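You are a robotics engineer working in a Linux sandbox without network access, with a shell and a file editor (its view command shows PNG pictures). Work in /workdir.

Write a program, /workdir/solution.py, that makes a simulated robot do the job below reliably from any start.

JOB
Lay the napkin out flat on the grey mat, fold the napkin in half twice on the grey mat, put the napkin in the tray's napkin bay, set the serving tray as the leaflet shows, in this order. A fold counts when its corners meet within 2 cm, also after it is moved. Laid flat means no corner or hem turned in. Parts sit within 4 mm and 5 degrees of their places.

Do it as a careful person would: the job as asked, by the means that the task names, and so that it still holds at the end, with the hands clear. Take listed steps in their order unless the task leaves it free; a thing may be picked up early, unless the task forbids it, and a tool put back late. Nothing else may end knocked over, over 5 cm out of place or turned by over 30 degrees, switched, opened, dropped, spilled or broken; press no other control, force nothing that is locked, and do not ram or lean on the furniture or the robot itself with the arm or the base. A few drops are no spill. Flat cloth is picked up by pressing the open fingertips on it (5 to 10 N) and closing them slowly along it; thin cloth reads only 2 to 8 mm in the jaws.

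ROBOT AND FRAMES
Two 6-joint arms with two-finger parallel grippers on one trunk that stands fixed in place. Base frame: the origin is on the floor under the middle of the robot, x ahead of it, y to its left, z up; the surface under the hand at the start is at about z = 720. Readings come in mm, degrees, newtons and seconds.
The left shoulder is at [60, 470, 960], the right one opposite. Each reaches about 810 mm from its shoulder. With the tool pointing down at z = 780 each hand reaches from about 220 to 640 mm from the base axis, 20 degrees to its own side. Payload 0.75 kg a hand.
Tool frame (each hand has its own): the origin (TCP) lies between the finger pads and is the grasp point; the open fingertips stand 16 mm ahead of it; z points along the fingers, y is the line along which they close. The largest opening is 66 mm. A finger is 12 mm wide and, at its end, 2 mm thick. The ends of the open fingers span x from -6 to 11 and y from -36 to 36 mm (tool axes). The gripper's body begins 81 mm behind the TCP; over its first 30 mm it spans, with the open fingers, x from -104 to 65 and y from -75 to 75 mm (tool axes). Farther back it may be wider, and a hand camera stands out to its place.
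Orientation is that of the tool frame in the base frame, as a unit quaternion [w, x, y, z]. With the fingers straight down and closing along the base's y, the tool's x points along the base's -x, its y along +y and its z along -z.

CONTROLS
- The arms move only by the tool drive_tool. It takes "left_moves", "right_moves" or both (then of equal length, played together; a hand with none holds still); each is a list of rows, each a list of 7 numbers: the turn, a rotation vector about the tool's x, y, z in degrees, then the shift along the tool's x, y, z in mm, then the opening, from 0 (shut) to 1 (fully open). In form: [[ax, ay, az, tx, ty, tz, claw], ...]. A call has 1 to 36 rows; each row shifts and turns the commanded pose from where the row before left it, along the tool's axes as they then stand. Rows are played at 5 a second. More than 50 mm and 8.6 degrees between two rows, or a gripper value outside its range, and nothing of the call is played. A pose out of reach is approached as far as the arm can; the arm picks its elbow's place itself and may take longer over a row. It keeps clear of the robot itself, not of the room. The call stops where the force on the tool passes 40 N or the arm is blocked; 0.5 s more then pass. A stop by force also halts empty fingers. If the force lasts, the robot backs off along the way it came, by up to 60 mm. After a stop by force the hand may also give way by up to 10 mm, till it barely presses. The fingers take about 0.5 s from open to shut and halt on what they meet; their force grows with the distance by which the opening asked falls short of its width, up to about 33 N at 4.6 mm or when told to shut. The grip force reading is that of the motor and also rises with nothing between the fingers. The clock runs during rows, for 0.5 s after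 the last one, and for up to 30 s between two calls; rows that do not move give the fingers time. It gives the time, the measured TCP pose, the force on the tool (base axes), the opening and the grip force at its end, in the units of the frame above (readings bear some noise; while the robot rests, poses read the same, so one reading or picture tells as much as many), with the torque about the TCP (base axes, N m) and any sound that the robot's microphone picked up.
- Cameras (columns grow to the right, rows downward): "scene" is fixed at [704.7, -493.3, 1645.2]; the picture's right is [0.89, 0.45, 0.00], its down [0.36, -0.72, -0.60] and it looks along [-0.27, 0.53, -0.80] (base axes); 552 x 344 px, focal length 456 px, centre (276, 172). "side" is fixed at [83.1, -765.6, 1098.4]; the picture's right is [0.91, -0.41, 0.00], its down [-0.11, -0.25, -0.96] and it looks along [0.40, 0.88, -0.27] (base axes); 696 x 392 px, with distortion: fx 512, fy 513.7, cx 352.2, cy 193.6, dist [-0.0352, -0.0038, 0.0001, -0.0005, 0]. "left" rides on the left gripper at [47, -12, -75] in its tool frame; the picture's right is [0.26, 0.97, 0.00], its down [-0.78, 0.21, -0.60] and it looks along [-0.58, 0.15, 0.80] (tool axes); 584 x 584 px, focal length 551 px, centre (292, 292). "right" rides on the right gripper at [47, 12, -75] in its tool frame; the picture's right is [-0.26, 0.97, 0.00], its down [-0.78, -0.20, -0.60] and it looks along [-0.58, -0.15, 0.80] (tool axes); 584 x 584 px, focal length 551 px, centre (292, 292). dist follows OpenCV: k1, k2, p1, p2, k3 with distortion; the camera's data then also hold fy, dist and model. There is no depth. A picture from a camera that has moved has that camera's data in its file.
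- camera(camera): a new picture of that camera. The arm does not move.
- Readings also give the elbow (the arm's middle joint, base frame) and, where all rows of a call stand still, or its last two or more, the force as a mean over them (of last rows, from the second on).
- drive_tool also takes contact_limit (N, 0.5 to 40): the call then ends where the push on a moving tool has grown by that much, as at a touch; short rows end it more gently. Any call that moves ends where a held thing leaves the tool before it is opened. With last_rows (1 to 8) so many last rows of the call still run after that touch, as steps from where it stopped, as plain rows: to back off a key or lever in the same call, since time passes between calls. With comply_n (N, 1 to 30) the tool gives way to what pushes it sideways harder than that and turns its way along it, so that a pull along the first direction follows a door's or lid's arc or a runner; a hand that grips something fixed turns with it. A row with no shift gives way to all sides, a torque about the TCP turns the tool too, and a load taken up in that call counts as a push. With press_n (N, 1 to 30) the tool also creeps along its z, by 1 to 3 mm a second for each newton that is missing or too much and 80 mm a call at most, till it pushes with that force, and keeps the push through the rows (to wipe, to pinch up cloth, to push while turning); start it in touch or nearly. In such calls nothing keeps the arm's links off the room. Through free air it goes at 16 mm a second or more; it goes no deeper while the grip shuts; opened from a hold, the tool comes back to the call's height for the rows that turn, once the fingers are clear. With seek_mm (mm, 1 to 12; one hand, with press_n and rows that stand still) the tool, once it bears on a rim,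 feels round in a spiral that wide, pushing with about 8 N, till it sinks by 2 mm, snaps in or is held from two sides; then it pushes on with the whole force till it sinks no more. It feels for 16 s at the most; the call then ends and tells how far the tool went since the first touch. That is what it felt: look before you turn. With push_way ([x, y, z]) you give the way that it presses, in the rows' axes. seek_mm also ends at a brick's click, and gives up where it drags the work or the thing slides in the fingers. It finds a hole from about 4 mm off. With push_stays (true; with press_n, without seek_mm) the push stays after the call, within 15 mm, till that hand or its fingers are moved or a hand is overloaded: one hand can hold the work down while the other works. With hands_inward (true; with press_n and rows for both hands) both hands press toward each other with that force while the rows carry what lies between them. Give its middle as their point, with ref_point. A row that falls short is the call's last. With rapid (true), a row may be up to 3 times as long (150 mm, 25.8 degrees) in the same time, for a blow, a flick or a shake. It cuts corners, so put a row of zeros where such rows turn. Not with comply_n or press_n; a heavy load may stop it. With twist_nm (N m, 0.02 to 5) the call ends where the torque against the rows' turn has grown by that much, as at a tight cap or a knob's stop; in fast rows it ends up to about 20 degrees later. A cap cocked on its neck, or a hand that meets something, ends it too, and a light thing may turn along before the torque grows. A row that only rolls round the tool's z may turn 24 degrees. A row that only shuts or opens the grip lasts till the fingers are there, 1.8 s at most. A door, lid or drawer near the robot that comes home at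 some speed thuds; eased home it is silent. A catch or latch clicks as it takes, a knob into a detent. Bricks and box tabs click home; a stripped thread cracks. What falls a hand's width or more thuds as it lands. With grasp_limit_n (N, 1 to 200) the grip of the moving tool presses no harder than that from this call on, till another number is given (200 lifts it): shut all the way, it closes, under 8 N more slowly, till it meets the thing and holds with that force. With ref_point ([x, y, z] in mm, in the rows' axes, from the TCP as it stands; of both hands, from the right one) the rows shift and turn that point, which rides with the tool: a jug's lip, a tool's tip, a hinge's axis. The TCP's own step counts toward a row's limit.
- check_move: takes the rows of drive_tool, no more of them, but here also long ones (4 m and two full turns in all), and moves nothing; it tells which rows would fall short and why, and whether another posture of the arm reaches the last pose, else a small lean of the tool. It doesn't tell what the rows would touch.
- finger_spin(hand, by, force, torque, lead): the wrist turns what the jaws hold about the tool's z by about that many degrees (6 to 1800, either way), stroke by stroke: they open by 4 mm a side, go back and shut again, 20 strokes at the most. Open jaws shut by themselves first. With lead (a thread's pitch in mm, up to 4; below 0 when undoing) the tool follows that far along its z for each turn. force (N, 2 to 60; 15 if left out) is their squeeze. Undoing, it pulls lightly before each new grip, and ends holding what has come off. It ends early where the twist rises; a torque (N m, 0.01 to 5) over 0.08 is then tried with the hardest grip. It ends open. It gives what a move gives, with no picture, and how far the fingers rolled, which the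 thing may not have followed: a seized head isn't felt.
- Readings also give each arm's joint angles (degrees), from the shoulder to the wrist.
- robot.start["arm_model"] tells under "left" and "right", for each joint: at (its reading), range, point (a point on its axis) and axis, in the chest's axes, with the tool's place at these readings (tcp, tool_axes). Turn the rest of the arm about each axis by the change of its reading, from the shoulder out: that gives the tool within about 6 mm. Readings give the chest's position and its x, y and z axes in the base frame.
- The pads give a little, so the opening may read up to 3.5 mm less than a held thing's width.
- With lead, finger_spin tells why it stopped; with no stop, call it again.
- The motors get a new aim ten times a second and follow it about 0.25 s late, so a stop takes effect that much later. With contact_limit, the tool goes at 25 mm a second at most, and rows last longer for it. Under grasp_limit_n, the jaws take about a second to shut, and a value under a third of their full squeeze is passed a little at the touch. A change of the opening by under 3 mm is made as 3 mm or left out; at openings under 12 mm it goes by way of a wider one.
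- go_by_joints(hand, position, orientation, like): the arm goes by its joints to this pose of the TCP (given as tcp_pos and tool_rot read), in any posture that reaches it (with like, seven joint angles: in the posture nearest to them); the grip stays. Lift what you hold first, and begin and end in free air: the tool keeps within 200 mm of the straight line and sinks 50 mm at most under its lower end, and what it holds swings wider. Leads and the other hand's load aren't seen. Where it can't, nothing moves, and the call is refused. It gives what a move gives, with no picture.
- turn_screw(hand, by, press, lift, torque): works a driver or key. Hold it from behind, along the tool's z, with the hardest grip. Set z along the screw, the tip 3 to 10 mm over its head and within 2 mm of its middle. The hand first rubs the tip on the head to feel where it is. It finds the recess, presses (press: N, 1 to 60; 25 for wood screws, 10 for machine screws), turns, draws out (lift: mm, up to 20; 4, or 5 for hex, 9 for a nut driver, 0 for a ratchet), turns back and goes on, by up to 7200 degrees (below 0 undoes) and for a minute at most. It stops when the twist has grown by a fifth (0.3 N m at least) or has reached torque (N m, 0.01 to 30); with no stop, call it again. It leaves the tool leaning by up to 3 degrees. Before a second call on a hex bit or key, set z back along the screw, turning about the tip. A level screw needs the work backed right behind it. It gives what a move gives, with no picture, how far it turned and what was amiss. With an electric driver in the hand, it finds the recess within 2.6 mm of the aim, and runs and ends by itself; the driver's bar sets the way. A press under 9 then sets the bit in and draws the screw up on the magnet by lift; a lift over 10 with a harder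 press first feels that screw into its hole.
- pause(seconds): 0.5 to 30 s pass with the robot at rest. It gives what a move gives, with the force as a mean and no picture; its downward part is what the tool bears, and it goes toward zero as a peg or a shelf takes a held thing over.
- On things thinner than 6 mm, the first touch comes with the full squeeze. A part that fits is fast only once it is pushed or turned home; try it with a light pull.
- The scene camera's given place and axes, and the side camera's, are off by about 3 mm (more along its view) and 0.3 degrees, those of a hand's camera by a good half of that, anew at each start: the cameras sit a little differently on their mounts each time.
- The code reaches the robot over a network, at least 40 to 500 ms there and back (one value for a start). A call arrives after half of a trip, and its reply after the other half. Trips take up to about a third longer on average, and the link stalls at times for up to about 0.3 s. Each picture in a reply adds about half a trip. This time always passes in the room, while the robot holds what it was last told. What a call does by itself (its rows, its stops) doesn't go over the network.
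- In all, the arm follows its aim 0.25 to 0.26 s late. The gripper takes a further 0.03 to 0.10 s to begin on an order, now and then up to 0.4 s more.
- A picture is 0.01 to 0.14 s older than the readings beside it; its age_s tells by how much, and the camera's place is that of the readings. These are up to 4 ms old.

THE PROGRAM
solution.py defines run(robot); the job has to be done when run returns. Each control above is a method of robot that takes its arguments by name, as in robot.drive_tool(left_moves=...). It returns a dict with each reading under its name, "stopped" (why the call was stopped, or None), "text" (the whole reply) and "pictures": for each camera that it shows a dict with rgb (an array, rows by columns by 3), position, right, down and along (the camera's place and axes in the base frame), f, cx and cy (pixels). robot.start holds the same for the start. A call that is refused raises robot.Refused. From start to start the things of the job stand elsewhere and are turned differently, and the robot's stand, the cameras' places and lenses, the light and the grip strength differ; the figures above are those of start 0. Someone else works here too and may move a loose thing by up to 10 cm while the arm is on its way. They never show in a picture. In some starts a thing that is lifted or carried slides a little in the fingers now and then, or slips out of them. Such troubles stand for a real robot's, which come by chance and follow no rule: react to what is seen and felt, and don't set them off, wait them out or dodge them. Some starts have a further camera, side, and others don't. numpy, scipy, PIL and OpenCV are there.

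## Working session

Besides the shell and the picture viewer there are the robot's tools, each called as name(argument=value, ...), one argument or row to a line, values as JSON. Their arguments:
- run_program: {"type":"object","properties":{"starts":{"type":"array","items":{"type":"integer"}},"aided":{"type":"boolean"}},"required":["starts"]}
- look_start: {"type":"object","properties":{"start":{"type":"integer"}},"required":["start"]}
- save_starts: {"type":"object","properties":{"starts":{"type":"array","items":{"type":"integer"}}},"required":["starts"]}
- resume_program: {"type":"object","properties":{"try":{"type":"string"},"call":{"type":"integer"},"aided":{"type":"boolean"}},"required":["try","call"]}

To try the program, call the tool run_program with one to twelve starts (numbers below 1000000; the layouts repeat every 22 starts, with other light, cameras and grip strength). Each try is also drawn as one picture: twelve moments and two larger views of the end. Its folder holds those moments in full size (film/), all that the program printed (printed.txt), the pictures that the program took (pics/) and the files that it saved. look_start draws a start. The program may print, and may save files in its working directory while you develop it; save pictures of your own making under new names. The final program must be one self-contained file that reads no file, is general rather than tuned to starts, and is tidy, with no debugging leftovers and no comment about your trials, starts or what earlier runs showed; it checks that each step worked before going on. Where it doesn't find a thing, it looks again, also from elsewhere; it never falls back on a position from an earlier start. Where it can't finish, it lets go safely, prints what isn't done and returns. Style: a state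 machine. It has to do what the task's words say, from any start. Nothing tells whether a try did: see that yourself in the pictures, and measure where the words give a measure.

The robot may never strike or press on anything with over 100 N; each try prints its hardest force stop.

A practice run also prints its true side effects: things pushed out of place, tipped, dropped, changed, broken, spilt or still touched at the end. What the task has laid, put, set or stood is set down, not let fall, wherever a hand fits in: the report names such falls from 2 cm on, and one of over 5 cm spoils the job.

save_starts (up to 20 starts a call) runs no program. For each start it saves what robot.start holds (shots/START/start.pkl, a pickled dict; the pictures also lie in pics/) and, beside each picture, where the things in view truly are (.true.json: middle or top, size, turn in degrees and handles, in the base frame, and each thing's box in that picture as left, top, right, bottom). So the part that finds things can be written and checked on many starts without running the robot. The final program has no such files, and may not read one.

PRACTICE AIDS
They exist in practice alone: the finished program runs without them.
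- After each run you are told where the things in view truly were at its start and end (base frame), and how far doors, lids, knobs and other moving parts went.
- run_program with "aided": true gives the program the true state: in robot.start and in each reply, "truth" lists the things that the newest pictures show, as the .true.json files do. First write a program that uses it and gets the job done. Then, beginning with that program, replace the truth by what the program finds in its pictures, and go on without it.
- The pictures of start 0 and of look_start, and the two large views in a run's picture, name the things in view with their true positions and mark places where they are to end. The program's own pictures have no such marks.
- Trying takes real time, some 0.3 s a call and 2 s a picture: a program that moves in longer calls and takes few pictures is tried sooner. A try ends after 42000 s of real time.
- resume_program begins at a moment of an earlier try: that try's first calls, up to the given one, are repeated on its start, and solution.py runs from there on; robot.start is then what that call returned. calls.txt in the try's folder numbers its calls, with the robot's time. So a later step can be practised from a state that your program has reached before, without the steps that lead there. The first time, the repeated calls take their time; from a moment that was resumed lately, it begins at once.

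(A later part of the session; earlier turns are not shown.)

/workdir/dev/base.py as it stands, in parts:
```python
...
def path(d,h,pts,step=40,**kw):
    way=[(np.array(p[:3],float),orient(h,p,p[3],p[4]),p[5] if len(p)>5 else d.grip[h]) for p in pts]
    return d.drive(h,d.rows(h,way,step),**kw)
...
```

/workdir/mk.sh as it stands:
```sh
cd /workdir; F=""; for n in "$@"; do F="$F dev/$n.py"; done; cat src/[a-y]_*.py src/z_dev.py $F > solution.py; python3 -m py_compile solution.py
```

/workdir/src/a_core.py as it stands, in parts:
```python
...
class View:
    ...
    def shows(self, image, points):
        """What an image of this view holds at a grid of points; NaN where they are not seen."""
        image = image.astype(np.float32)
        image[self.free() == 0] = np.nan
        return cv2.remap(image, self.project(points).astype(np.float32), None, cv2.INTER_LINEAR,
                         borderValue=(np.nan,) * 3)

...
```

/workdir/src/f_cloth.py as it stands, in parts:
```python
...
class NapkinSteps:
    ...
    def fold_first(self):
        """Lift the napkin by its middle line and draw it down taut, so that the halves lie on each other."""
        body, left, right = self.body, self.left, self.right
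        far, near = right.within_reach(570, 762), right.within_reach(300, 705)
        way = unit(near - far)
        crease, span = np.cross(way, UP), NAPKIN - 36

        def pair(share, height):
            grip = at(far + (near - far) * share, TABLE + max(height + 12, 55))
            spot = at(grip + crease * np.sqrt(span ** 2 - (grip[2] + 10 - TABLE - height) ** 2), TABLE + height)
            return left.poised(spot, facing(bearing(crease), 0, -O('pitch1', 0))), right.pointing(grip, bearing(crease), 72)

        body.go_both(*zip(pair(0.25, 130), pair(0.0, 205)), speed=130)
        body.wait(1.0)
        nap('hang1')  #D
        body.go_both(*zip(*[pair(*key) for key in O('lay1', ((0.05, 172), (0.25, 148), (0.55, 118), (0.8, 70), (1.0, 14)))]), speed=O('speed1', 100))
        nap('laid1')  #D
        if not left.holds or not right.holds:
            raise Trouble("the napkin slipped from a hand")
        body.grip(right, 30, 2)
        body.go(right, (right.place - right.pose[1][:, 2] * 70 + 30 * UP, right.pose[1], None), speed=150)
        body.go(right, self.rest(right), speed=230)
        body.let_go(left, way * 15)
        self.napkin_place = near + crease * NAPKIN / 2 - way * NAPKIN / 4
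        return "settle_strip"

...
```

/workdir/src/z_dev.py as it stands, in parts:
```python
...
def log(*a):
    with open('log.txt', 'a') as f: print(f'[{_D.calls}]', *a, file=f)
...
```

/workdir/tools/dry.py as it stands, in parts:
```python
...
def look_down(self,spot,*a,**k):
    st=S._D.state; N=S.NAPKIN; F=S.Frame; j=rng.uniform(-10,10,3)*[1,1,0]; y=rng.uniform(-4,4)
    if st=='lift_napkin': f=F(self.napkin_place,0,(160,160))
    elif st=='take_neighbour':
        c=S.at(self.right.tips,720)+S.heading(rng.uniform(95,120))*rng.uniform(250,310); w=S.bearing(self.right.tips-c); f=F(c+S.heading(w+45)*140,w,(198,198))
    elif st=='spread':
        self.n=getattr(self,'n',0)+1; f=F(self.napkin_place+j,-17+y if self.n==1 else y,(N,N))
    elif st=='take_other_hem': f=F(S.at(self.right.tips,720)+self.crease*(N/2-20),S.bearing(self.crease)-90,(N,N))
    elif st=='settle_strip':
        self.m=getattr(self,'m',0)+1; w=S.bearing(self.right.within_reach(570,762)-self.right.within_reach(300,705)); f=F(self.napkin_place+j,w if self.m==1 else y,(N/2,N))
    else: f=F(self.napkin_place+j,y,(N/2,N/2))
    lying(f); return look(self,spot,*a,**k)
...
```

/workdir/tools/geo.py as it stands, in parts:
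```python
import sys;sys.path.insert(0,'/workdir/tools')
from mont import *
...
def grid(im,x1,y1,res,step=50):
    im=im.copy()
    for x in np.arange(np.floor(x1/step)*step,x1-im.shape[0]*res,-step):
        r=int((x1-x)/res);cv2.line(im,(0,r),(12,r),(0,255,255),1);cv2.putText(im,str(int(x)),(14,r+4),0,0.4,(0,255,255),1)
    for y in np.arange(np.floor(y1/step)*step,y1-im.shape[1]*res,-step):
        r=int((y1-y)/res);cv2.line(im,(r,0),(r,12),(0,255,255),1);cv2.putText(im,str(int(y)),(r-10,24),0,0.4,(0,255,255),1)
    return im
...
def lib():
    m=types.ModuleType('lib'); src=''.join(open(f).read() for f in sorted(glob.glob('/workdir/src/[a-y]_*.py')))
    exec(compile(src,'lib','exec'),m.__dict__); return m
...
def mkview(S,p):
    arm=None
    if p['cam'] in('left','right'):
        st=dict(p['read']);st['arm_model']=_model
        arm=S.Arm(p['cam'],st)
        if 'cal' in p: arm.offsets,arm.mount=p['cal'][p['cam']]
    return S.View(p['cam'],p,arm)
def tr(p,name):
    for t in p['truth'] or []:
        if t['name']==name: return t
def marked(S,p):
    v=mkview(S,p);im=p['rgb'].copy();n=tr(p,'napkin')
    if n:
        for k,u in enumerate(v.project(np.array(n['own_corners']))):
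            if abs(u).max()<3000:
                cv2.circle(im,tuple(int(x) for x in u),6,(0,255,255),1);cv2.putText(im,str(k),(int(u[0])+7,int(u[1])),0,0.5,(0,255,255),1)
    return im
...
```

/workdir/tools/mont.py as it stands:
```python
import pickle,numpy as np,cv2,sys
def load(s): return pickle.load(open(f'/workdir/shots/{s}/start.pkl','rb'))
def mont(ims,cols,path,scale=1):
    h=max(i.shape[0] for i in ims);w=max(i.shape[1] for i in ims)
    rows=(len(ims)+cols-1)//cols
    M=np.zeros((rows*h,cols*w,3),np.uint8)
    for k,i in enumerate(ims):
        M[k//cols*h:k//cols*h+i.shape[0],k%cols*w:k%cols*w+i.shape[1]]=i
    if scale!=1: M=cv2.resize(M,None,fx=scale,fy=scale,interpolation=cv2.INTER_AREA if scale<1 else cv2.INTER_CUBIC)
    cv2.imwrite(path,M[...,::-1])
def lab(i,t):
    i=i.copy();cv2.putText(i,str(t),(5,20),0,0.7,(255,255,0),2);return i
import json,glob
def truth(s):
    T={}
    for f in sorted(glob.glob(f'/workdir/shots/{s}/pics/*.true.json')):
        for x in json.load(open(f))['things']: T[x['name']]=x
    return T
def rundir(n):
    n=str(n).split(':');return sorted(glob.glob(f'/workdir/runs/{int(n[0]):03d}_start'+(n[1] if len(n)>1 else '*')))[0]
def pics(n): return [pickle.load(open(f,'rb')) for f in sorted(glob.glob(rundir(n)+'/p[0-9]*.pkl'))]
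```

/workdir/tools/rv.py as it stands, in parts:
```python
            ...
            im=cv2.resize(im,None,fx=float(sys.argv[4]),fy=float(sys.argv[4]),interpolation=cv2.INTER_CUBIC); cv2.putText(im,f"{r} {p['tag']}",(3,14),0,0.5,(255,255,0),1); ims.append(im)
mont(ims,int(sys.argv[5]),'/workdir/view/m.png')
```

```bash
cd /workdir; sed -i 's/right.within_reach(570, 762), right.within_reach(300, 705)/right.within_reach(575, 762), right.within_reach(338, 712)/' src/f_cloth.py; sed -i 's/within_reach(570,762)-self.right.within_reach(300,705)/within_reach(575,762)-self.right.within_reach(338,712)/' tools/dry.py; sh mk.sh main; time python3 tools/dry.py "range(22)" 2>&1 | cut -c1-200 | grep -v time
```

```text
start 0
    fold_first body low right 742 [374.1 171.  795.6]
start 1
    fold_first body low right 742 [374.1 171.1 795.6]
start 2
    fold_first body low right 742 [374.1 171.2 795.6]
start 3
    fold_first body low right 742 [374.1 171.3 795.6]
start 4
    fold_first body low right 742 [374.1 171.3 795.6]
start 5
    fold_first body low right 742 [374.1 171.3 795.6]
start 6
    fold_first body low right 742 [374.1 171.1 795.6]
start 7
    fold_first body low right 742 [374.1 171.2 795.6]
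start 8
    fold_first body low right 742 [374.1 171.2 795.6]
start 9
    fold_first body low right 742 [374.1 171.3 795.6]
start 10
    fold_first body low right 742 [374.5 171.1 795.8]
start 11
    fold_first body low right 742 [374.1 171.2 795.6]
start 12
    fold_first body low right 742 [374.1 171.1 795.6]
start 13
    fold_first body low right 742 [374.1 171.2 795.6]
start 14
    fold_first body low right 742 [374.1 171.  795.6]
start 15
    fold_first body low right 742 [374.1 171.2 795.6]
start 16
    fold_first body low right 742 [374.1 171.1 795.6]
start 17
    fold_first body low right 742 [374.1 171.2 795.6]
start 18
    fold_first body low right 742 [374.1 171.  795.6]
start 19
    fold_first body low right 742 [374.1 171.3 795.6]
start 20
    fold_first body low right 742 [374.1 171.1 795.6]
start 21
    fold_first body low right 742 [374.1 171.3 795.6]
real	0m48.300s
user	0m58.319s
sys	0m0.815s
```

```bash
cd /workdir; sed -i 's/TABLE + max(height + 12, 55))/TABLE + max(height + 12, 78))/' src/f_cloth.py; sh mk.sh main; python3 tools/dry.py "[0,3]" 2>&1 | cut -c1-200; echo '{"all":{"troubles":2},"queue":[]}' > plan.json
```

```text
start 0
    time 236
start 3
    time 229
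```

run_program(
  starts=[0,3,5,10,17],
  aided=true,
)

```text
start 0: the program ran to its end; ended at 374 s after 198 calls; force stops 0; side effects: none; picture: runs/103_start0/film.png
truly, at the start (base frame, mm): napkin middle [333.0, 119.0, 747.0], its own corners [[267.0, 235.0, 727.0], [263.0, 62.0, 727.0], [325.0, 111.0, 797.0], [442.0, 194.0, 727.0]], 21% lying open; grey mat top [468.0, 520.0, 720.0], turned -90.0 degrees; serving tray middle [363.0, 120.0, 730.0], turned -102.0 degrees; oil cruet middle [547.0, -129.0, 767.0], turned -163.0 degrees; yellow stopper middle [545.0, -200.0, 733.0], turned -137.0 degrees; salt pot middle [290.0, -90.0, 743.0], turned 93.0 degrees; blue lid middle [442.0, -228.0, 732.0], turned -61.0 degrees; oregano pot middle [417.0, -126.0, 743.0], turned -5.0 degrees; green lid middle [299.0, -188.0, 732.0], turned -81.0 degrees; pepper pot middle [219.0, -120.0, 743.0], turned 157.0 degrees; black lid middle [228.0, -198.0, 732.0], turned -110.0 degrees; caper jar middle [393.0, -375.0, 753.0], turned -90.0 degrees; olive oil tin middle [262.0, -375.0, 740.0], turned 0.0 degrees; sea salt box middle [483.0, -370.0, 740.0], turned -86.0 degrees; tray leaflet middle [732.0, -8.0, 853.0], turned -90.0 degrees
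truly, at the end (base frame, mm): napkin middle [451.0, 269.0, 729.0], its own corners [[588.0, 104.0, 721.0], [276.0, 154.0, 727.0], [373.0, 460.0, 722.0], [671.0, 397.0, 721.0]], 74% lying open; grey mat top [468.0, 520.0, 720.0], turned -90.0 degrees; tray's napkin bay top [324.0, 128.0, 726.0], turned -102.0 degrees; serving tray middle [363.0, 120.0, 730.0], turned -102.0 degrees; oil cruet middle [547.0, -129.0, 767.0], turned -163.0 degrees; yellow stopper middle [545.0, -200.0, 733.0], turned -137.0 degrees; salt pot middle [290.0, -90.0, 743.0], turned 93.0 degrees; blue lid middle [442.0, -228.0, 732.0], turned -61.0 degrees; oregano pot middle [417.0, -126.0, 743.0], turned -5.0 degrees; green lid middle [299.0, -188.0, 732.0], turned -81.0 degrees; pepper pot middle [219.0, -120.0, 743.0], turned 157.0 degrees; black lid middle [228.0, -198.0, 732.0], turned -110.0 degrees; olive oil tin middle [262.0, -375.0, 740.0], turned 0.0 degrees; caper jar middle [393.0, -375.0, 753.0], turned -90.0 degrees; sea salt box middle [483.0, -370.0, 740.0], turned -86.0 degrees; shipping label middle [543.0, -495.0, 795.0], turned -90.0 degrees
truly, parts that move: brown carton left bottom flap turns from 90 (shut) to 0 (open) degrees: 0 at the start, 0 to 0 on the way, 0 at the end; brown carton left wall turns from 90 (shut) to 0 (open) degrees: 2 at the start, 2 to 2 on the way, 2 at the end; brown carton left top flap turns from 90 (shut) to 0 (open) degrees: 0 at the start, 0 to 0 on the way, 0 at the end
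take_neighbour: no neighbouring corner lies bare
spread: the napkin does not lie open
spread: the napkin does not lie open

start 3: the program ran to its end; ended at 665 s after 371 calls; force stops 0; side effects: table napkin is still touched; picture: runs/103_start3/film.png
truly, at the start (base frame, mm): napkin middle [459.0, -83.0, 747.0], its own corners [[380.0, 24.0, 727.0], [396.0, -148.0, 727.0], [452.0, -93.0, 797.0], [559.0, 3.0, 727.0]], 21% lying open; grey mat top [568.0, 320.0, 720.0], turned -90.0 degrees; tray's napkin bay top [449.0, -75.0, 726.0], turned -96.0 degrees; serving tray middle [489.0, -79.0, 730.0], turned -96.0 degrees; oil cruet middle [654.0, -321.0, 767.0], turned 137.0 degrees; yellow stopper middle [579.0, -370.0, 733.0], turned 22.0 degrees; salt pot middle [600.0, -454.0, 743.0], turned -26.0 degrees; blue lid middle [311.0, -444.0, 732.0], turned -86.0 degrees; oregano pot middle [478.0, -413.0, 743.0], turned -38.0 degrees; green lid middle [394.0, -305.0, 732.0], turned 136.0 degrees; pepper pot middle [315.0, -332.0, 743.0], turned -85.0 degrees; black lid middle [547.0, -304.0, 732.0], turned 19.0 degrees; olive oil tin middle [362.0, -575.0, 740.0], turned 0.0 degrees; caper jar middle [493.0, -575.0, 753.0], turned -90.0 degrees; sea salt box middle [583.0, -570.0, 740.0], turned -86.0 degrees
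truly, at the end (base frame, mm): napkin middle [484.0, 246.0, 755.0], its own corners [[639.0, 449.0, 721.0], [381.0, 274.0, 736.0], [407.0, 65.0, 885.0], [471.0, 283.0, 721.0]], 30% lying open; grey mat top [568.0, 320.0, 720.0], turned -90.0 degrees; tray's napkin bay top [449.0, -75.0, 726.0], turned -96.0 degrees; serving tray middle [489.0, -79.0, 730.0], turned -96.0 degrees; oil cruet middle [654.0, -321.0, 767.0], turned 137.0 degrees; yellow stopper middle [579.0, -370.0, 733.0], turned 22.0 degrees; salt pot middle [600.0, -454.0, 743.0], turned -26.0 degrees; blue lid middle [311.0, -444.0, 732.0], turned -86.0 degrees; oregano pot middle [478.0, -413.0, 743.0], turned -38.0 degrees; green lid middle [394.0, -305.0, 732.0], turned 136.0 degrees; pepper pot middle [315.0, -332.0, 743.0], turned -85.0 degrees; black lid middle [547.0, -304.0, 732.0], turned 19.0 degrees
truly, parts that move: brown carton left wall turns from 90 (shut) to 0 (open) degrees: 2 at the start, 2 to 2 on the way, 2 at the end
spread: the napkin does not lie flat
spread: the napkin does not lie flat
take_neighbour: no neighbouring corner lies bare

start 5: the program ran to its end; ended at 534 s after 311 calls; force stops 0; side effects: none; picture: runs/103_start5/film.png
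truly, at the start (base frame, mm): napkin middle [413.0, 162.0, 747.0], its own corners [[318.0, 256.0, 727.0], [360.0, 88.0, 727.0], [408.0, 152.0, 797.0], [498.0, 263.0, 727.0]], 21% lying open; grey mat top [568.0, 520.0, 720.0], turned -90.0 degrees; tray's napkin bay top [402.0, 168.0, 726.0], turned -87.0 degrees; serving tray middle [442.0, 171.0, 730.0], turned -87.0 degrees; oil cruet middle [634.0, -120.0, 767.0], turned 153.0 degrees; yellow stopper middle [432.0, -130.0, 733.0], turned -69.0 degrees; salt pot middle [583.0, -38.0, 743.0], turned 175.0 degrees; blue lid middle [636.0, -201.0, 732.0], turned 127.0 degrees; oregano pot middle [492.0, -119.0, 743.0], turned -176.0 degrees; green lid middle [548.0, -208.0, 732.0], turned 102.0 degrees; pepper pot middle [337.0, -48.0, 743.0], turned -107.0 degrees; black lid middle [348.0, -145.0, 732.0], turned -71.0 degrees; olive oil tin middle [362.0, -375.0, 740.0], turned 0.0 degrees; caper jar middle [493.0, -375.0, 753.0], turned -90.0 degrees
truly, at the end (base frame, mm): napkin middle [428.0, 427.0, 727.0], its own corners [[506.0, 509.0, 721.0], [502.0, 524.0, 721.0], [500.0, 529.0, 723.0], [508.0, 516.0, 722.0]], 25% lying open; grey mat top [568.0, 520.0, 720.0], turned -90.0 degrees; tray's napkin bay top [402.0, 168.0, 726.0], turned -87.0 degrees; serving tray middle [442.0, 171.0, 730.0], turned -87.0 degrees; oil cruet middle [634.0, -120.0, 767.0], turned 153.0 degrees; yellow stopper middle [432.0, -130.0, 733.0], turned -69.0 degrees; salt pot middle [583.0, -38.0, 743.0], turned 175.0 degrees; blue lid middle [636.0, -201.0, 732.0], turned 127.0 degrees; oregano pot middle [492.0, -119.0, 743.0], turned -176.0 degrees; green lid middle [548.0, -208.0, 732.0], turned 102.0 degrees; pepper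 pot middle [337.0, -48.0, 743.0], turned -107.0 degrees; black lid middle [348.0, -145.0, 732.0], turned -71.0 degrees; olive oil tin middle [362.0, -375.0, 740.0], turned 0.0 degrees; caper jar middle [493.0, -375.0, 753.0], turned -90.0 degrees; brown carton left wall middle [418.0, -540.0, 728.0], turned to 2.0 degrees (shut 90.0, open 0.0); brown carton front bottom flap middle [331.0, -575.0, 722.0], turned to 0.0 degrees (shut 90.0, open 0.0)
truly, parts that move: brown carton left bottom flap turns from 90 (shut) to 0 (open) degrees: 0 at the start, 0 to 0 on the way, 0 at the end; brown carton left wall turns from 90 (shut) to 0 (open) degrees: 2 at the start, 2 to 2 on the way, 2 at the end; brown carton left top flap turns from 90 (shut) to 0 (open) degrees: 0 at the start, 0 to 0 on the way, 0 at the end; brown carton front bottom flap turns from 90 (shut) to 0 (open) degrees: 0 at the start, 0 to 0 on the way, 0 at the end
spread: the napkin does not lie flat

start 10: the program ran to its end; ended at 287 s after 165 calls; force stops 0; side effects: table napkin is still touched; picture: runs/103_start10/film.png
truly, at the start (base frame, mm): napkin middle [393.0, 200.0, 747.0], its own corners [[318.0, 310.0, 727.0], [327.0, 138.0, 727.0], [386.0, 191.0, 797.0], [496.0, 282.0, 727.0]], 21% lying open; grey mat top [518.0, 570.0, 720.0], turned -90.0 degrees; tray's napkin bay top [384.0, 209.0, 726.0], turned -98.0 degrees; serving tray middle [423.0, 203.0, 730.0], turned -98.0 degrees; oil cruet middle [350.0, -143.0, 767.0], turned 151.0 degrees; yellow stopper middle [411.0, -47.0, 733.0], turned -2.0 degrees; salt pot middle [269.0, -73.0, 743.0], turned 100.0 degrees; blue lid middle [573.0, -166.0, 732.0], turned -26.0 degrees; oregano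 pot middle [427.0, -177.0, 743.0], turned 14.0 degrees; green lid middle [478.0, -9.0, 732.0], turned 55.0 degrees; pepper pot middle [255.0, -151.0, 743.0], turned -120.0 degrees; black lid middle [566.0, -64.0, 732.0], turned -8.0 degrees; brown carton back wall middle [368.0, -665.0, 731.0], turned to 178.0 degrees (shut 90.0, open 0.0); brown carton back top flap middle [454.0, -665.0, 731.0], turned to 0.0 degrees (shut 90.0, open 0.0); brown carton right wall middle [368.0, -700.0, 724.0], turned to 2.0 degrees (shut 90.0, open 0.0); brown carton back bottom flap middle [281.0, -665.0, 731.0], turned to 0.0 degrees (shut 90.0, open 0.0)
truly, at the end (base frame, mm): napkin middle [335.0, 106.0, 1281.0], its own corners [[387.0, 183.0, 1156.0], [295.0, 112.0, 1143.0], [321.0, 91.0, 1192.0], [374.0, 49.0, 1184.0]], 12% lying open; grey mat top [518.0, 570.0, 720.0], turned -90.0 degrees; serving tray middle [423.0, 203.0, 730.0], turned -98.0 degrees; oil cruet middle [350.0, -143.0, 767.0], turned 151.0 degrees; yellow stopper middle [411.0, -47.0, 733.0], turned -2.0 degrees; salt pot middle [269.0, -73.0, 743.0], turned 100.0 degrees; blue lid middle [573.0, -166.0, 732.0], turned -26.0 degrees; oregano pot middle [427.0, -177.0, 743.0], turned 14.0 degrees; green lid middle [478.0, -9.0, 732.0], turned 55.0 degrees; pepper pot middle [255.0, -151.0, 743.0], turned -120.0 degrees; black lid middle [566.0, -64.0, 732.0], turned -8.0 degrees
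truly, parts that move: brown carton back wall turns from 90 (shut) to 0 (open) degrees: 178 at the start, 178 to 178 on the way, 178 at the end; brown carton back top flap turns from 90 (shut) to 0 (open) degrees: 0 at the start, 0 to 0 on the way, 0 at the end; brown carton right wall turns from 90 (shut) to 0 (open) degrees: 2 at the start, 2 to 2 on the way, 2 at the end; brown carton back bottom flap turns from 90 (shut) to 0 (open) degrees: 0 at the start, 0 to 0 on the way, 0 at the end; brown carton left bottom flap turns from 90 (shut) to 0 (open) degrees: 0 at the start, 0 to 0 on the way, 0 at the end; brown carton left wall turns from 90 (shut) to 0 (open) degrees: 2 at the start, 2 to 2 on the way, 2 at the end; brown carton front bottom flap turns from 90 (shut) to 0 (open) degrees: 0 at the start, 0 to 0 on the way, 0 at the end; brown carton left top flap turns from 90 (shut) to 0 (open) degrees: 0 at the start, 0 to 0 on the way, 0 at the end
spread: the napkin does not lie flat
pass_tip: the fingers missed the hanging napkin
pass_tip: the fingers missed the hanging napkin

start 17: the program ran to its end; ended at 464 s after 234 calls; force stops 0; side effects: table napkin is still touched; picture: runs/103_start17/film.png
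truly, at the start (base frame, mm): napkin middle [353.0, 30.0, 747.0], its own corners [[290.0, 147.0, 727.0], [281.0, -25.0, 727.0], [345.0, 21.0, 797.0], [464.0, 101.0, 727.0]], 21% lying open; grey mat top [468.0, 420.0, 720.0], turned -90.0 degrees; tray's napkin bay top [344.0, 39.0, 726.0], turned -104.0 degrees; serving tray middle [383.0, 30.0, 730.0], turned -104.0 degrees; oil cruet middle [512.0, -187.0, 767.0], turned -7.0 degrees; yellow stopper middle [425.0, -185.0, 733.0], turned -169.0 degrees; salt pot middle [311.0, -214.0, 743.0], turned 176.0 degrees; blue lid middle [394.0, -286.0, 732.0], turned 86.0 degrees; oregano pot middle [536.0, -288.0, 743.0], turned -164.0 degrees; green lid middle [312.0, -302.0, 732.0], turned -73.0 degrees; pepper pot middle [222.0, -200.0, 743.0], turned -65.0 degrees; black lid middle [244.0, -303.0, 732.0], turned 99.0 degrees; caper jar middle [393.0, -475.0, 753.0], turned -90.0 degrees; olive oil tin middle [262.0, -475.0, 740.0], turned 0.0 degrees; sea salt box middle [483.0, -470.0, 740.0], turned -86.0 degrees; tray leaflet middle [730.0, -124.0, 853.0], turned -90.0 degrees
truly, at the end (base frame, mm): napkin middle [504.0, 291.0, 756.0], its own corners [[421.0, 385.0, 721.0], [427.0, 99.0, 895.0], [436.0, 289.0, 721.0], [656.0, 491.0, 721.0]], 42% lying open; grey mat top [468.0, 420.0, 720.0], turned -90.0 degrees; tray's napkin bay top [344.0, 39.0, 726.0], turned -104.0 degrees; serving tray middle [383.0, 30.0, 730.0], turned -104.0 degrees; oil cruet middle [512.0, -187.0, 767.0], turned -7.0 degrees; yellow stopper middle [425.0, -185.0, 733.0], turned -169.0 degrees; salt pot middle [311.0, -214.0, 743.0], turned 176.0 degrees; blue lid middle [394.0, -286.0, 732.0], turned 86.0 degrees; oregano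 pot middle [536.0, -288.0, 743.0], turned -164.0 degrees; green lid middle [312.0, -302.0, 732.0], turned -73.0 degrees; pepper pot middle [222.0, -200.0, 743.0], turned -65.0 degrees; black lid middle [244.0, -303.0, 732.0], turned 99.0 degrees; tray leaflet middle [730.0, -124.0, 853.0], turned -90.0 degrees
truly, parts that move: brown carton left wall turns from 90 (shut) to 0 (open) degrees: 2 at the start, 2 to 2 on the way, 2 at the end; brown carton left bottom flap turns from 90 (shut) to 0 (open) degrees: 0 at the start, 0 to 0 on the way, 0 at the end
spread: the napkin does not lie open
spread: the napkin does not lie open
take_neighbour: no neighbouring corner lies bare
```

```bash
cd /workdir; cat > tools/lg.sh <<'E'
# lg.sh RUN START [grep -v pattern]
sed -e 's/ real=[0-9]*//; s/  */ /g; s/\[ /[/g; s/, /,/g; s/ (row.*short by/ short/; s/ F \[.*//' /workdir/runs/$1_start$2/log.txt | grep -v -e options -e '== survey' -e '== lift' -e '== recover' -e "${3:-zzzz}" | cut -c1-190
E
sh tools/lg.sh 103 5
```

```text
[29] seen NAP [[318,256,727],[360,88,727],[408,152,797],[498,263,727]] open 0.21 top 803.0
[29] views 2 share 0.2 size [213. 210.] yaw -3.9 at [412.2 157. ]
[33] == pass_tip t=56.5
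[40] hang NAP [[308,212,1197],[308,64,1173],[313,151,1396],[357,122,1207]] open 0.09 top 1426.0
[40] grip [317.9 133.1 1398.6] tip [267.9 55.1 1167.6] True
[46] closed right [276.3 64.3 1176.8] lean 152.9 side 2.3 yaw 69.7 w 0.8
[49] == take_hem t=82.9
[56] hang NAP [[423,52,1044],[347,43,1403],[301,80,1061],[299,5,891]] open 0.12 top 1409.0
[56] grip [336.8 35.6 1412.9] tip [302.8 -6.4 889.9] True
[56] section [310.8 3.3 949.9] [-21.8 48.9 0. ] grip [291.1 47.6 949.9] yaw -66
[62] closed left [291.9 47.1 948.4] lean 79.6 side -6.6 yaw -66.4 w 1.7
[62] == lay_double t=100.2
[65] hung NAP [[367,468,723],[304,258,1022],[430,522,794],[434,728,952]] open 0.18 top 1026.0
[68] == take_neighbour t=116.8
[70] seen NAP [[370,451,721],[480,178,891],[594,452,721],[721,572,721]] open 0.51 top 891.0
[70] views 1 share 0.34 size [272.8 233. ] yaw 19.7 at [531.1 387.5]
[70] corner [364.3 447.6 721. ] cut 11 apart 338 held -68 -66
[76] pinch [398.4 448.3 720.8] tips [3.4 -1.6 -0.4] w 2.2
[77] == lay_flat t=132.0
[80] curtain NAP [[737,402,1103],[628,59,1122],[658,71,769],[776,418,792]] open 0.14 top 1126.0
[82] laid NAP [[390,498,740],[301,155,794],[632,80,721],[694,446,721]] open 0.84 top 794.0
[85] == spread t=150.8
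[93] seen NAP [[331,491,721],[291,138,751],[632,80,721],[694,446,721]] open 0.93 top 751.0
[93] views 4 share 0.95 size [371. 383.3] yaw -8.5 at [481.4 281.7]
[108] seen NAP [[343,705,721],[310,336,728],[675,302,723],[713,676,721]] open 0.98 top 734.0
[108] views 4 share 0.97 size [373.9 380. ] yaw -5.4 at [506.3 501.6]
[123] seen NAP [[344,718,721],[318,350,728],[688,325,721],[715,699,721]] open 0.98 top 728.0
[123] views 4 share 0.95 size [377.8 382. ] yaw -4.1 at [510.8 521.6]
[123] sides [374. 329.3 382.4 353.1] cuts [3. 6. 4. 33.]
[123] !! spread the napkin does not lie flat
[136] seen NAP [[344,718,721],[318,350,728],[688,325,721],[715,699,721]] open 0.98 top 728.0
[136] views 4 share 0.87 size [356.2 371.7] yaw -4.0 at [509.5 522. ]
[143] pinch [514. 520. 720.5] tips [1.6 -2.2 -0. ] w 2.0
[144] == pass_tip t=235.9
[151] hang NAP [[338,76,1145],[301,57,1149],[361,84,1172],[357,91,1174]] open 0.11 top 1414.0
[151] grip [318.6 130.5 1397.8] tip [304.6 32.5 1150.8] True
[157] closed right [304.8 40.6 1160.8] lean 148.1 side 0.6 yaw 65.1 w 1.7
[158] SHORT right hand row 10 short 6.0 mm and 1.0 degrees)
[161] == take_hem t=264.3
[168] hang NAP [[390,4,1049],[368,41,1400],[383,-44,1088],[369,104,903]] open 0.14 top 1410.0
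[168] grip [345. 37.9 1411.3] tip [363. 95.9 908.3] True
[168] section [355.5 95.2 968.3] [62. 3.2 0. ] grip [298.5 92.2 968.3] yaw 3
[174] closed left [298.6 92. 968.8] lean 39.1 side 70.2 yaw 3.7 w 1.7
[174] == lay_double t=283.6
[177] hung NAP [[380,563,805],[311,252,1006],[376,452,742],[480,716,971]] open 0.17 top 1045.0
[180] == take_neighbour t=301.0
[182] seen NAP [[471,481,722],[481,171,871],[370,422,721],[716,569,721]] open 0.5 top 893.0
[182] views 1 share 0.34 size [284.2 228.8] yaw 21.7 at [530.9 377. ]
[182] corner [360.8 419.2 721. ] cut 3 apart 317 held -66 -62
[188] pinch [394.9 421.4 720.4] tips [0.2 0.6 0.1] w 2.0
[189] == lay_flat t=321.2
[192] curtain NAP [[683,73,764],[626,77,1095],[735,390,1108],[780,420,791]] open 0.11 top 1124.0
[194] laid NAP [[609,51,741],[295,159,780],[390,492,749],[707,408,721]] open 0.79 top 791.0
[197] == spread t=340.6
[205] seen NAP [[611,50,741],[297,223,749],[351,480,721],[707,408,721]] open 0.81 top 757.0
[205] views 4 share 0.83 size [368.7 381.4] yaw -12.6 at [479.8 265.6]
[220] seen NAP [[701,314,721],[329,331,729],[348,696,723],[714,689,721]] open 0.98 top 729.0
[220] views 4 share 0.98 size [377.5 381.5] yaw -2.0 at [515.5 507.3]
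[235] seen NAP [[706,333,721],[334,342,729],[345,708,723],[712,708,721]] open 0.98 top 729.0
[235] views 4 share 0.98 size [384.3 381.3] yaw -1.4 at [521.4 522.9]
[235] sides [370.9 385.7 377.8 369.1] cuts [4. 6. 4. 4.]
[235] == hand_over_hem t=392.9
[241] pinch [516.3 348. 723. ] tips [-1.4 -0.5 -0.3] w 2.2
[242] pinched NAP [[688,324,721],[351,334,729],[343,704,724],[713,700,721]] open 0.94 top 736.0
[250] closed right [512.3 122.5 824.7] lean 69.3 side 17.8 yaw 67.0 w 3.4
[252] == take_other_hem t=428.0
[256] seen NAP [[612,65,741],[421,139,727],[341,432,724],[708,430,721]] open 0.72 top 861.0
[256] views 2 share 0.55 size [367.4 265.9] yaw 3.4 at [522.8 325. ]
[256] corners [702.5 428.2 721. ] [332. 431. 721.] 371
[256] stripe 3.1 0.034 0.039
[262] pinch [517.3 440. 720.8] tips [0.8 0.1 -0.1] w 2.0
[263] pinched NAP [[613,68,740],[421,139,727],[356,440,722],[695,436,721]] open 0.69 top 859.0
[263] == fold_first t=445.5
[266] hang1 NAP [[578,62,789],[552,77,791],[697,413,756],[718,406,756]] open 0.12 top 973.0
[268] laid1 NAP [[430,105,727],[436,110,727],[622,427,721],[626,423,721]] open 0.39 top 840.0
[273] == settle_strip t=465.8
[281] seen NAP [[432,106,727],[438,110,727],[621,427,721],[626,423,721]] open 0.41 top 760.0
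[281] views 4 share 0.41 size [187.2 379.4] yaw -23.6 at [462.9 293.5]
[296] seen NAP [[552,319,723],[555,320,721],[579,694,721],[584,693,721]] open 0.47 top 752.0
[296] views 4 share 0.46 size [190.2 384.1] yaw -1.0 at [479.3 510. ]
[296] == fold_second t=500.1
[302] pinch [471.3 512.1 720.8] tips [-1.1 1.7 -0.3] w 2.5
[303] pinched NAP [[544,344,724],[550,336,721],[573,676,721],[574,670,721]] open 0.4 top 762.0
[306] hang2 NAP [[492,695,760],[486,720,748],[479,731,749],[477,739,760]] open 0.08 top 960.0
[309] == check_square t=532.0
[311] seen NAP [[506,509,721],[502,524,721],[500,529,723],[508,516,722]] open 0.25 top 755.0
[311] views 1 share 0.25 size [188.5 207.8] yaw 2.8 at [414.3 420.8]
[311] == end t=534.1
```

```bash
cd /workdir; for s in 0 3; do echo "### $s"; sh tools/lg.sh 103 $s '== \|hung\|grip \[.*tip\|section'; done
```

```text
### 0
[29] seen NAP [[267,235,727],[263,62,727],[325,111,797],[442,194,727]] open 0.21 top 803.0
[29] views 2 share 0.2 size [205.5 217.6] yaw -27.6 at [337.7 118.8]
[40] hang NAP [[271,193,1192],[306,57,1118],[310,145,1391],[384,170,1230]] open 0.1 top 1421.0
[46] closed right [309. 62.9 1134. ] lean 149.0 side 1.4 yaw 66.3 w 1.5
[56] hang NAP [[357,33,1075],[331,28,1410],[386,18,1096],[419,75,928]] open 0.13 top 1430.0
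[62] closed left [411.7 124.5 993.4] lean 28.1 side -75.2 yaw -114.4 w 1.5
[70] seen NAP [[440,442,721],[462,162,902],[452,362,723],[691,548,721]] open 0.44 top 914.0
[70] views 1 share 0.19 size [213.5 179.8] yaw 12.3 at [514.1 389.2]
[70] corner [388.9 380.1 721. ] cut 28 apart 278 held -50 -65
[70] !! take_neighbour no neighbouring corner lies bare
[80] hang NAP [[297,11,1076],[333,32,1404],[372,13,1089],[418,92,925]] open 0.14 top 1425.0
[86] closed left [414.6 134.5 990.4] lean 41.8 side -68.6 yaw -102.1 w 1.5
[94] seen NAP [[442,439,721],[462,163,902],[388,389,721],[698,546,721]] open 0.46 top 914.0
[94] views 1 share 0.2 size [243. 177.6] yaw 12.1 at [501.1 385.9]
[94] corner [375.8 381.2 721. ] cut 4 apart 283 held -60 -62
[100] pinch [409.5 387. 723.1] tips [1.6 0.5 0.3] w 1.9
[104] curtain NAP [[726,176,883],[605,52,1123],[725,383,1091],[732,361,799]] open 0.11 top 1142.0
[106] laid NAP [[531,327,721],[290,154,812],[392,486,721],[671,382,721]] open 0.52 top 812.0
[117] seen NAP [[531,327,721],[300,165,741],[385,485,725],[671,382,721]] open 0.56 top 770.0
[117] views 4 share 0.57 size [334.7 334.7] yaw -18.4 at [467. 285.]
[117] !! spread the napkin does not lie open
[130] seen NAP [[531,327,721],[300,165,741],[385,485,725],[671,382,721]] open 0.56 top 770.0
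[130] views 4 share 0.52 size [317. 325.8] yaw -18.4 at [463.6 282.8]
[137] pinch [458. 326. 722.7] tips [1. 0.8 0.2] w 1.9
[145] hang NAP [[419,97,1324],[319,58,1126],[294,114,1189],[342,126,1215]] open 0.12 top 1415.0
[151] closed right [324.9 50.4 1138.1] lean 147.9 side 2.5 yaw 64.7 w 1.5
[161] hang NAP [[299,6,1100],[337,41,1402],[436,63,1102],[374,99,941]] open 0.12 top 1432.0
[167] closed left [375.9 138.7 1003.7] lean 34.3 side -72.3 yaw -111.3 w 1.5
[175] seen NAP [[427,427,722],[469,171,893],[366,393,721],[696,546,725]] open 0.43 top 917.0
[175] views 1 share 0.21 size [263.9 175.3] yaw 24.4 at [515.6 371.3]
[175] corner [359. 391.5 721. ] cut 7 apart 296 held -62 -60
[181] pinch [392.8 396.1 722.5] tips [1.8 -1.1 -0.2] w 1.5
[185] curtain NAP [[706,59,848],[613,60,1120],[738,386,1099],[746,365,788]] open 0.1 top 1149.0
[187] laid NAP [[582,103,721],[290,155,805],[387,481,732],[675,395,721]] open 0.71 top 813.0
[198] seen NAP [[588,104,721],[276,154,727],[373,460,722],[671,397,721]] open 0.74 top 755.0
[198] views 4 share 0.75 size [339.4 337.3] yaw -14.9 at [468. 274.2]
[198] !! spread the napkin does not lie open
### 3
[29] seen NAP [[380,24,727],[396,-148,727],[452,-93,797],[559,3,727]] open 0.21 top 803.0
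[29] views 2 share 0.22 size [223.7 213.2] yaw -7.5 at [463.8 -87.4]
[40] hang NAP [[275,207,1249],[317,109,1161],[396,97,1209],[360,176,1254]] open 0.12 top 1413.0
[48] closed right [315.5 104.7 1173.9] lean 153.3 side 3.2 yaw 68.5 w 1.8
[58] hang NAP [[294,79,1059],[341,46,1393],[357,52,1094],[312,88,916]] open 0.13 top 1413.0
[64] closed left [357.2 131.4 976.8] lean -3.5 side -80.6 yaw -140.7 w 1.5
[72] seen NAP [[522,320,721],[412,69,883],[324,294,721],[625,464,721]] open 0.45 top 897.0
[72] views 1 share 0.3 size [231.7 300.6] yaw -6.6 at [437.7 292.5]
[72] corner [318.6 292.7 721. ] cut 3 apart 289 held -66 -64
[78] pinch [352.7 294.6 721.9] tips [-0.3 1.2 -0.2] w 2.0
[82] curtain NAP [[615,78,776],[623,60,1112],[730,391,1102],[757,411,790]] open 0.1 top 1128.0
[84] laid NAP [[577,78,722],[297,148,788],[378,493,741],[705,424,721]] open 0.82 top 788.0
[95] seen NAP [[577,78,721],[265,162,721],[346,497,721],[705,424,721]] open 0.87 top 750.0
[95] views 4 share 0.88 size [373.8 365.7] yaw -12.8 at [483.9 286.8]
[110] seen NAP [[580,80,721],[268,167,721],[348,500,721],[707,429,721]] open 0.87 top 749.0
[110] views 4 share 0.88 size [369. 365.6] yaw -13.1 at [487.9 293.7]
[125] seen NAP [[585,84,721],[273,172,721],[353,504,721],[710,435,721]] open 0.87 top 749.0
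[125] views 4 share 0.88 size [367.6 370.3] yaw -13.4 at [490.4 296.2]
[140] seen NAP [[585,84,721],[273,172,721],[356,505,721],[710,435,721]] open 0.87 top 749.0
[140] views 4 share 0.88 size [367.4 368.5] yaw -13.3 at [490.3 297. ]
[155] seen NAP [[594,89,721],[277,178,721],[359,510,721],[712,443,721]] open 0.86 top 749.0
[155] views 4 share 0.88 size [369.3 367.6] yaw -12.7 at [493.4 303.3]
[162] !! spread the napkin does not lie flat
[175] seen NAP [[594,89,721],[277,178,721],[361,511,721],[711,443,721]] open 0.86 top 749.0
[175] views 4 share 0.78 size [348. 353.6] yaw -12.1 at [490.5 306.8]
[182] pinch [492. 314. 721.8] tips [2.2 1.6 0.1] w 2.2
[190] hang NAP [[313,73,1166],[342,99,1169],[333,173,1159],[365,69,1170]] open 0.12 top 1412.0
[198] closed right [327.1 166.1 1172. ] lean 149.1 side 2.2 yaw 68.9 w 2.0
[208] hang NAP [[379,90,924],[311,-6,1109],[342,41,1388],[301,-1,1090]] open 0.08 top 1419.0
[214] closed left [406.4 128.5 996.6] lean 11.8 side -79.9 yaw -125.4 w 1.8
[222] seen NAP [[635,449,721],[463,271,721],[410,65,882],[339,291,721]] open 0.4 top 910.0
[222] views 1 share 0.27 size [218.2 294.1] yaw -6.0 at [446.9 289.7]
[222] corner [333.6 291.1 721. ] cut 5 apart 283 held -69 -67
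[228] pinch [367.8 291.4 721.7] tips [1.9 0.5 -0.1] w 1.3
[232] curtain NAP [[777,395,789],[624,65,819],[620,56,1106],[731,390,1098]] open 0.11 top 1137.0
[234] laid NAP [[704,410,721],[555,80,721],[298,146,792],[381,489,732]] open 0.85 top 801.0
[245] seen NAP [[704,410,721],[555,80,721],[259,142,721],[346,501,721]] open 0.91 top 741.0
[245] views 4 share 0.92 size [374.2 380.3] yaw -15.9 at [473.2 279.5]
[260] seen NAP [[707,416,721],[559,85,721],[261,148,721],[356,505,721]] open 0.9 top 740.0
[260] views 4 share 0.91 size [366.6 387.9] yaw -16.9 at [475.8 285.2]
[275] seen NAP [[709,433,721],[570,98,721],[271,154,721],[356,510,721]] open 0.89 top 741.0
[275] views 4 share 0.9 size [366.9 383. ] yaw -15.3 at [482.5 298. ]
[290] seen NAP [[710,432,721],[570,98,721],[271,154,721],[364,513,721]] open 0.89 top 741.0
[290] views 4 share 0.9 size [366.3 386.8] yaw -15.4 at [481.7 294.9]
[305] seen NAP [[710,438,721],[573,103,721],[274,156,721],[369,515,721]] open 0.89 top 741.0
[305] views 4 share 0.9 size [365.8 386.5] yaw -15.1 at [483.7 300.1]
[312] !! spread the napkin does not lie flat
[325] seen NAP [[711,437,721],[573,103,721],[274,156,721],[375,514,721]] open 0.88 top 740.0
[325] views 4 share 0.81 size [353.9 370.4] yaw -12.4 at [480.2 301.5]
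[332] pinch [474. 304. 722.1] tips [4.7 0.3 -0.3] w 2.4
[340] hang NAP [[370,95,1180],[304,68,1174],[270,145,1166],[389,99,1179]] open 0.12 top 1414.0
[347] closed right [272.1 137.5 1176.1] lean 153.3 side 2.2 yaw 72.6 w 2.0
[357] hang NAP [[325,67,925],[297,142,1098],[339,41,1391],[320,61,1105]] open 0.08 top 1418.0
[363] closed left [331.3 76.5 992. ] lean 72.3 side 34.7 yaw -29.5 w 1.8
[371] seen NAP [[639,449,721],[381,274,736],[407,65,885],[471,283,721]] open 0.3 top 906.0
[371] views 1 share 0.21 size [171.9 273.3] yaw -6.7 at [466.6 276.9]
[371] corner [363.4 274.8 721. ] cut 18 apart 264 held -63 -74
[371] !! take_neighbour no neighbouring corner lies bare
```

```bash
cd /workdir; cat > tools/st.py <<'E'
"""st.py RUN:start "[(state,k),...]" N box cols : top mosaics of the k-th look of a state"""
import sys;sys.path.insert(0,'/workdir/tools')
from geo import *
import warnings;warnings.simplefilter('ignore')
S=lib();N=int(sys.argv[2]);box=eval(sys.argv[3]);ims=[]
for r,st,k in eval(sys.argv[1]):
    P=pics(r);G=[]
    for i,p in enumerate(P):
        if p['tag']=='down' and p['state']==st:
            if i and P[i-1]['tag']=='down' and P[i-1]['state']==st and G: G[-1].append(p)
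            else: G.append([p])
    if k>=len(G): ims.append(np.zeros((N,N,3),np.uint8));continue
    res=(box[1]-box[0])/N; xs=np.arange(box[1],box[0],-res)[:N];ys=np.arange(box[3],box[2],-res)[:N]
    X=np.stack([*np.meshgrid(xs,ys,indexing='ij'),np.full((len(xs),len(ys)),721.)],-1)
    im=np.full((len(xs),len(ys),3),np.nan,np.float32)
    for p in G[k]:
        v=mkview(S,p);a=v.shows(v.rgb,X);im=np.where(np.isnan(im),a,im)
    im=grid(np.nan_to_num(im).astype(np.uint8),box[1],box[3],res,100);n=tr(G[k][-1],'napkin')
    for j,c in enumerate(n['own_corners'] if n else []):
        u=(int((box[3]-c[1])/res),int((box[1]-c[0])/res));cv2.circle(im,u,4,(0,255,255),1);cv2.putText(im,str(j),(u[0]+5,u[1]),0,0.5,(0,255,255),1)
    cv2.putText(im,f"{r} {st} {k}",(3,N-6),0,0.5,(255,255,0),1);ims.append(im)
mont(ims,int(sys.argv[4]),'/workdir/view/m.png')
E
python3 tools/st.py "[('103:0','spread',0),('103:0','spread',1),('103:3','spread',0),('103:3','spread',4),('103:3','spread',5),('103:17','spread',0),('103:17','spread',1),('103:10','spread',0)]" 400 "(220,780,0,560)" 4; for s in 10 17; do echo "### $s"; sh tools/lg.sh 103 $s '== \|hung\|grip \[.*tip\|section\|views'; done
```

```text
### 10
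[29] seen NAP [[318,310,727],[327,138,727],[386,191,797],[496,282,727]] open 0.21 top 803.0
[40] hang NAP [[287,159,1208],[342,115,1148],[322,33,1197],[356,163,1248]] open 0.12 top 1399.0
[48] closed right [340.1 110. 1160.1] lean 152.2 side 5.9 yaw 68.6 w 1.7
[58] hang NAP [[302,133,1069],[332,40,1391],[398,61,1102],[298,16,919]] open 0.13 top 1420.0
[64] closed left [262.8 50.1 976.9] lean 70.4 side 38.3 yaw -36.5 w 1.7
[72] seen NAP [[356,432,721],[470,159,881],[463,417,721],[713,546,721]] open 0.53 top 903.0
[72] corner [355.4 432.9 721. ] cut 12 apart 325 held -67 -63
[78] pinch [389.5 434.4 721.1] tips [0.1 1.4 -0.2] w 2.0
[82] curtain NAP [[737,391,1101],[610,51,1111],[631,50,798],[753,393,789]] open 0.13 top 1136.0
[84] laid NAP [[397,487,734],[292,138,791],[587,59,737],[686,416,721]] open 0.82 top 796.0
[95] seen NAP [[377,475,721],[300,124,727],[587,59,736],[685,416,721]] open 0.85 top 745.0
[110] seen NAP [[371,741,721],[343,371,721],[636,348,728],[683,716,721]] open 0.88 top 734.0
[110] sides [370.4 330.7 376.8 340.4] cuts [4. 6. 4. 20.]
[110] !! spread the napkin does not lie flat
[123] seen NAP [[371,741,721],[343,371,721],[636,348,728],[683,716,721]] open 0.88 top 734.0
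[130] pinch [496. 540. 720.5] tips [0.2 -0.5 0.1] w 1.7
[138] hang NAP [[384,185,1160],[298,114,1149],[319,91,1196],[373,52,1188]] open 0.12 top 1409.0
[145] closed right [293.3 109.9 1157.9] lean 152.6 side 4.9 yaw 71.9 w 0.0
[146] !! pass_tip the fingers missed the hanging napkin
[156] hang NAP [[388,182,1156],[299,110,1142],[323,89,1192],[375,49,1184]] open 0.12 top 1405.0
[164] closed right [295.9 108.7 1157.3] lean 152.7 side 4.6 yaw 71.5 w 0.0
[165] !! pass_tip the fingers missed the hanging napkin
### 17
[29] seen NAP [[290,147,727],[281,-25,727],[345,21,797],[464,101,727]] open 0.21 top 803.0
[40] hang NAP [[235,112,1200],[310,63,1118],[305,143,1389],[357,131,1206]] open 0.1 top 1421.0
[46] closed right [319. 69.1 1126.6] lean 154.8 side 2.6 yaw 66.6 w 1.7
[56] hang NAP [[340,19,1070],[328,38,1416],[282,10,1104],[341,109,929]] open 0.11 top 1434.0
[62] closed left [295.7 97. 988.2] lean 46.2 side 65.5 yaw -2.8 w 1.7
[70] seen NAP [[407,363,721],[430,104,908],[327,311,721],[654,485,721]] open 0.46 top 917.0
[70] corner [327.4 310.6 721. ] cut 3 apart 284 held -61 -58
[76] pinch [361.3 315.5 721. ] tips [-0.3 0.1 -0.2] w 2.2
[80] curtain NAP [[650,111,857],[606,55,1129],[722,383,1104],[742,367,788]] open 0.14 top 1142.0
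[82] laid NAP [[474,201,721],[286,153,805],[377,489,743],[673,367,721]] open 0.61 top 805.0
[93] seen NAP [[472,202,721],[268,166,738],[366,469,721],[672,368,721]] open 0.62 top 764.0
[93] !! spread the napkin does not lie open
[106] seen NAP [[472,202,721],[268,166,738],[366,469,721],[672,368,721]] open 0.62 top 764.0
[113] pinch [472. 294. 720.6] tips [0.2 2.6 0. ] w 5.8
[121] hang NAP [[356,99,1151],[336,105,1109],[309,105,1166],[397,77,1233]] open 0.11 top 1416.0
[129] closed right [338.2 105.4 1113.9] lean 153.4 side 1.8 yaw 65.5 w 1.6
[139] hang NAP [[305,67,1054],[335,45,1393],[362,28,1094],[382,107,908]] open 0.14 top 1418.0
[145] closed left [354.2 147. 968.4] lean 75.8 side -25.2 yaw -65.8 w 1.6
[153] seen NAP [[311,359,721],[431,106,883],[417,359,722],[660,500,721]] open 0.52 top 903.0
[153] corner [314.1 358.9 721. ] cut 11 apart 322 held -65 -62
[159] pinch [348.2 361.3 721. ] tips [2.8 -2. -0.1] w 1.7
[163] curtain NAP [[733,395,1097],[620,59,1111],[728,128,815],[758,390,788]] open 0.11 top 1135.0
[165] laid NAP [[379,494,734],[297,147,788],[616,171,722],[688,418,721]] open 0.73 top 788.0
[176] seen NAP [[365,493,721],[270,153,757],[616,171,722],[688,417,721]] open 0.77 top 768.0
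[176] !! spread the napkin does not lie open
[189] seen NAP [[365,493,721],[270,153,757],[616,171,722],[688,417,721]] open 0.77 top 768.0
[196] pinch [510. 312. 720.5] tips [1.6 -2. 0.1] w 5.5
[204] hang NAP [[357,184,1161],[334,79,1110],[419,98,1201],[369,108,1255]] open 0.11 top 1421.0
[210] closed right [334.2 80.6 1120.3] lean 154.8 side 2.1 yaw 65.1 w 1.7
[220] hang NAP [[354,68,1071],[330,34,1404],[348,-9,1091],[360,114,922]] open 0.13 top 1425.0
[226] closed left [307.1 108.7 981.6] lean 48.4 side 63.8 yaw -2.5 w 1.7
[234] seen NAP [[421,385,721],[427,99,895],[436,289,721],[656,491,721]] open 0.42 top 909.0
[234] corner [372.9 360.5 721. ] cut 32 apart 304 held -66 -74
[234] !! take_neighbour no neighbouring corner lies bare
```

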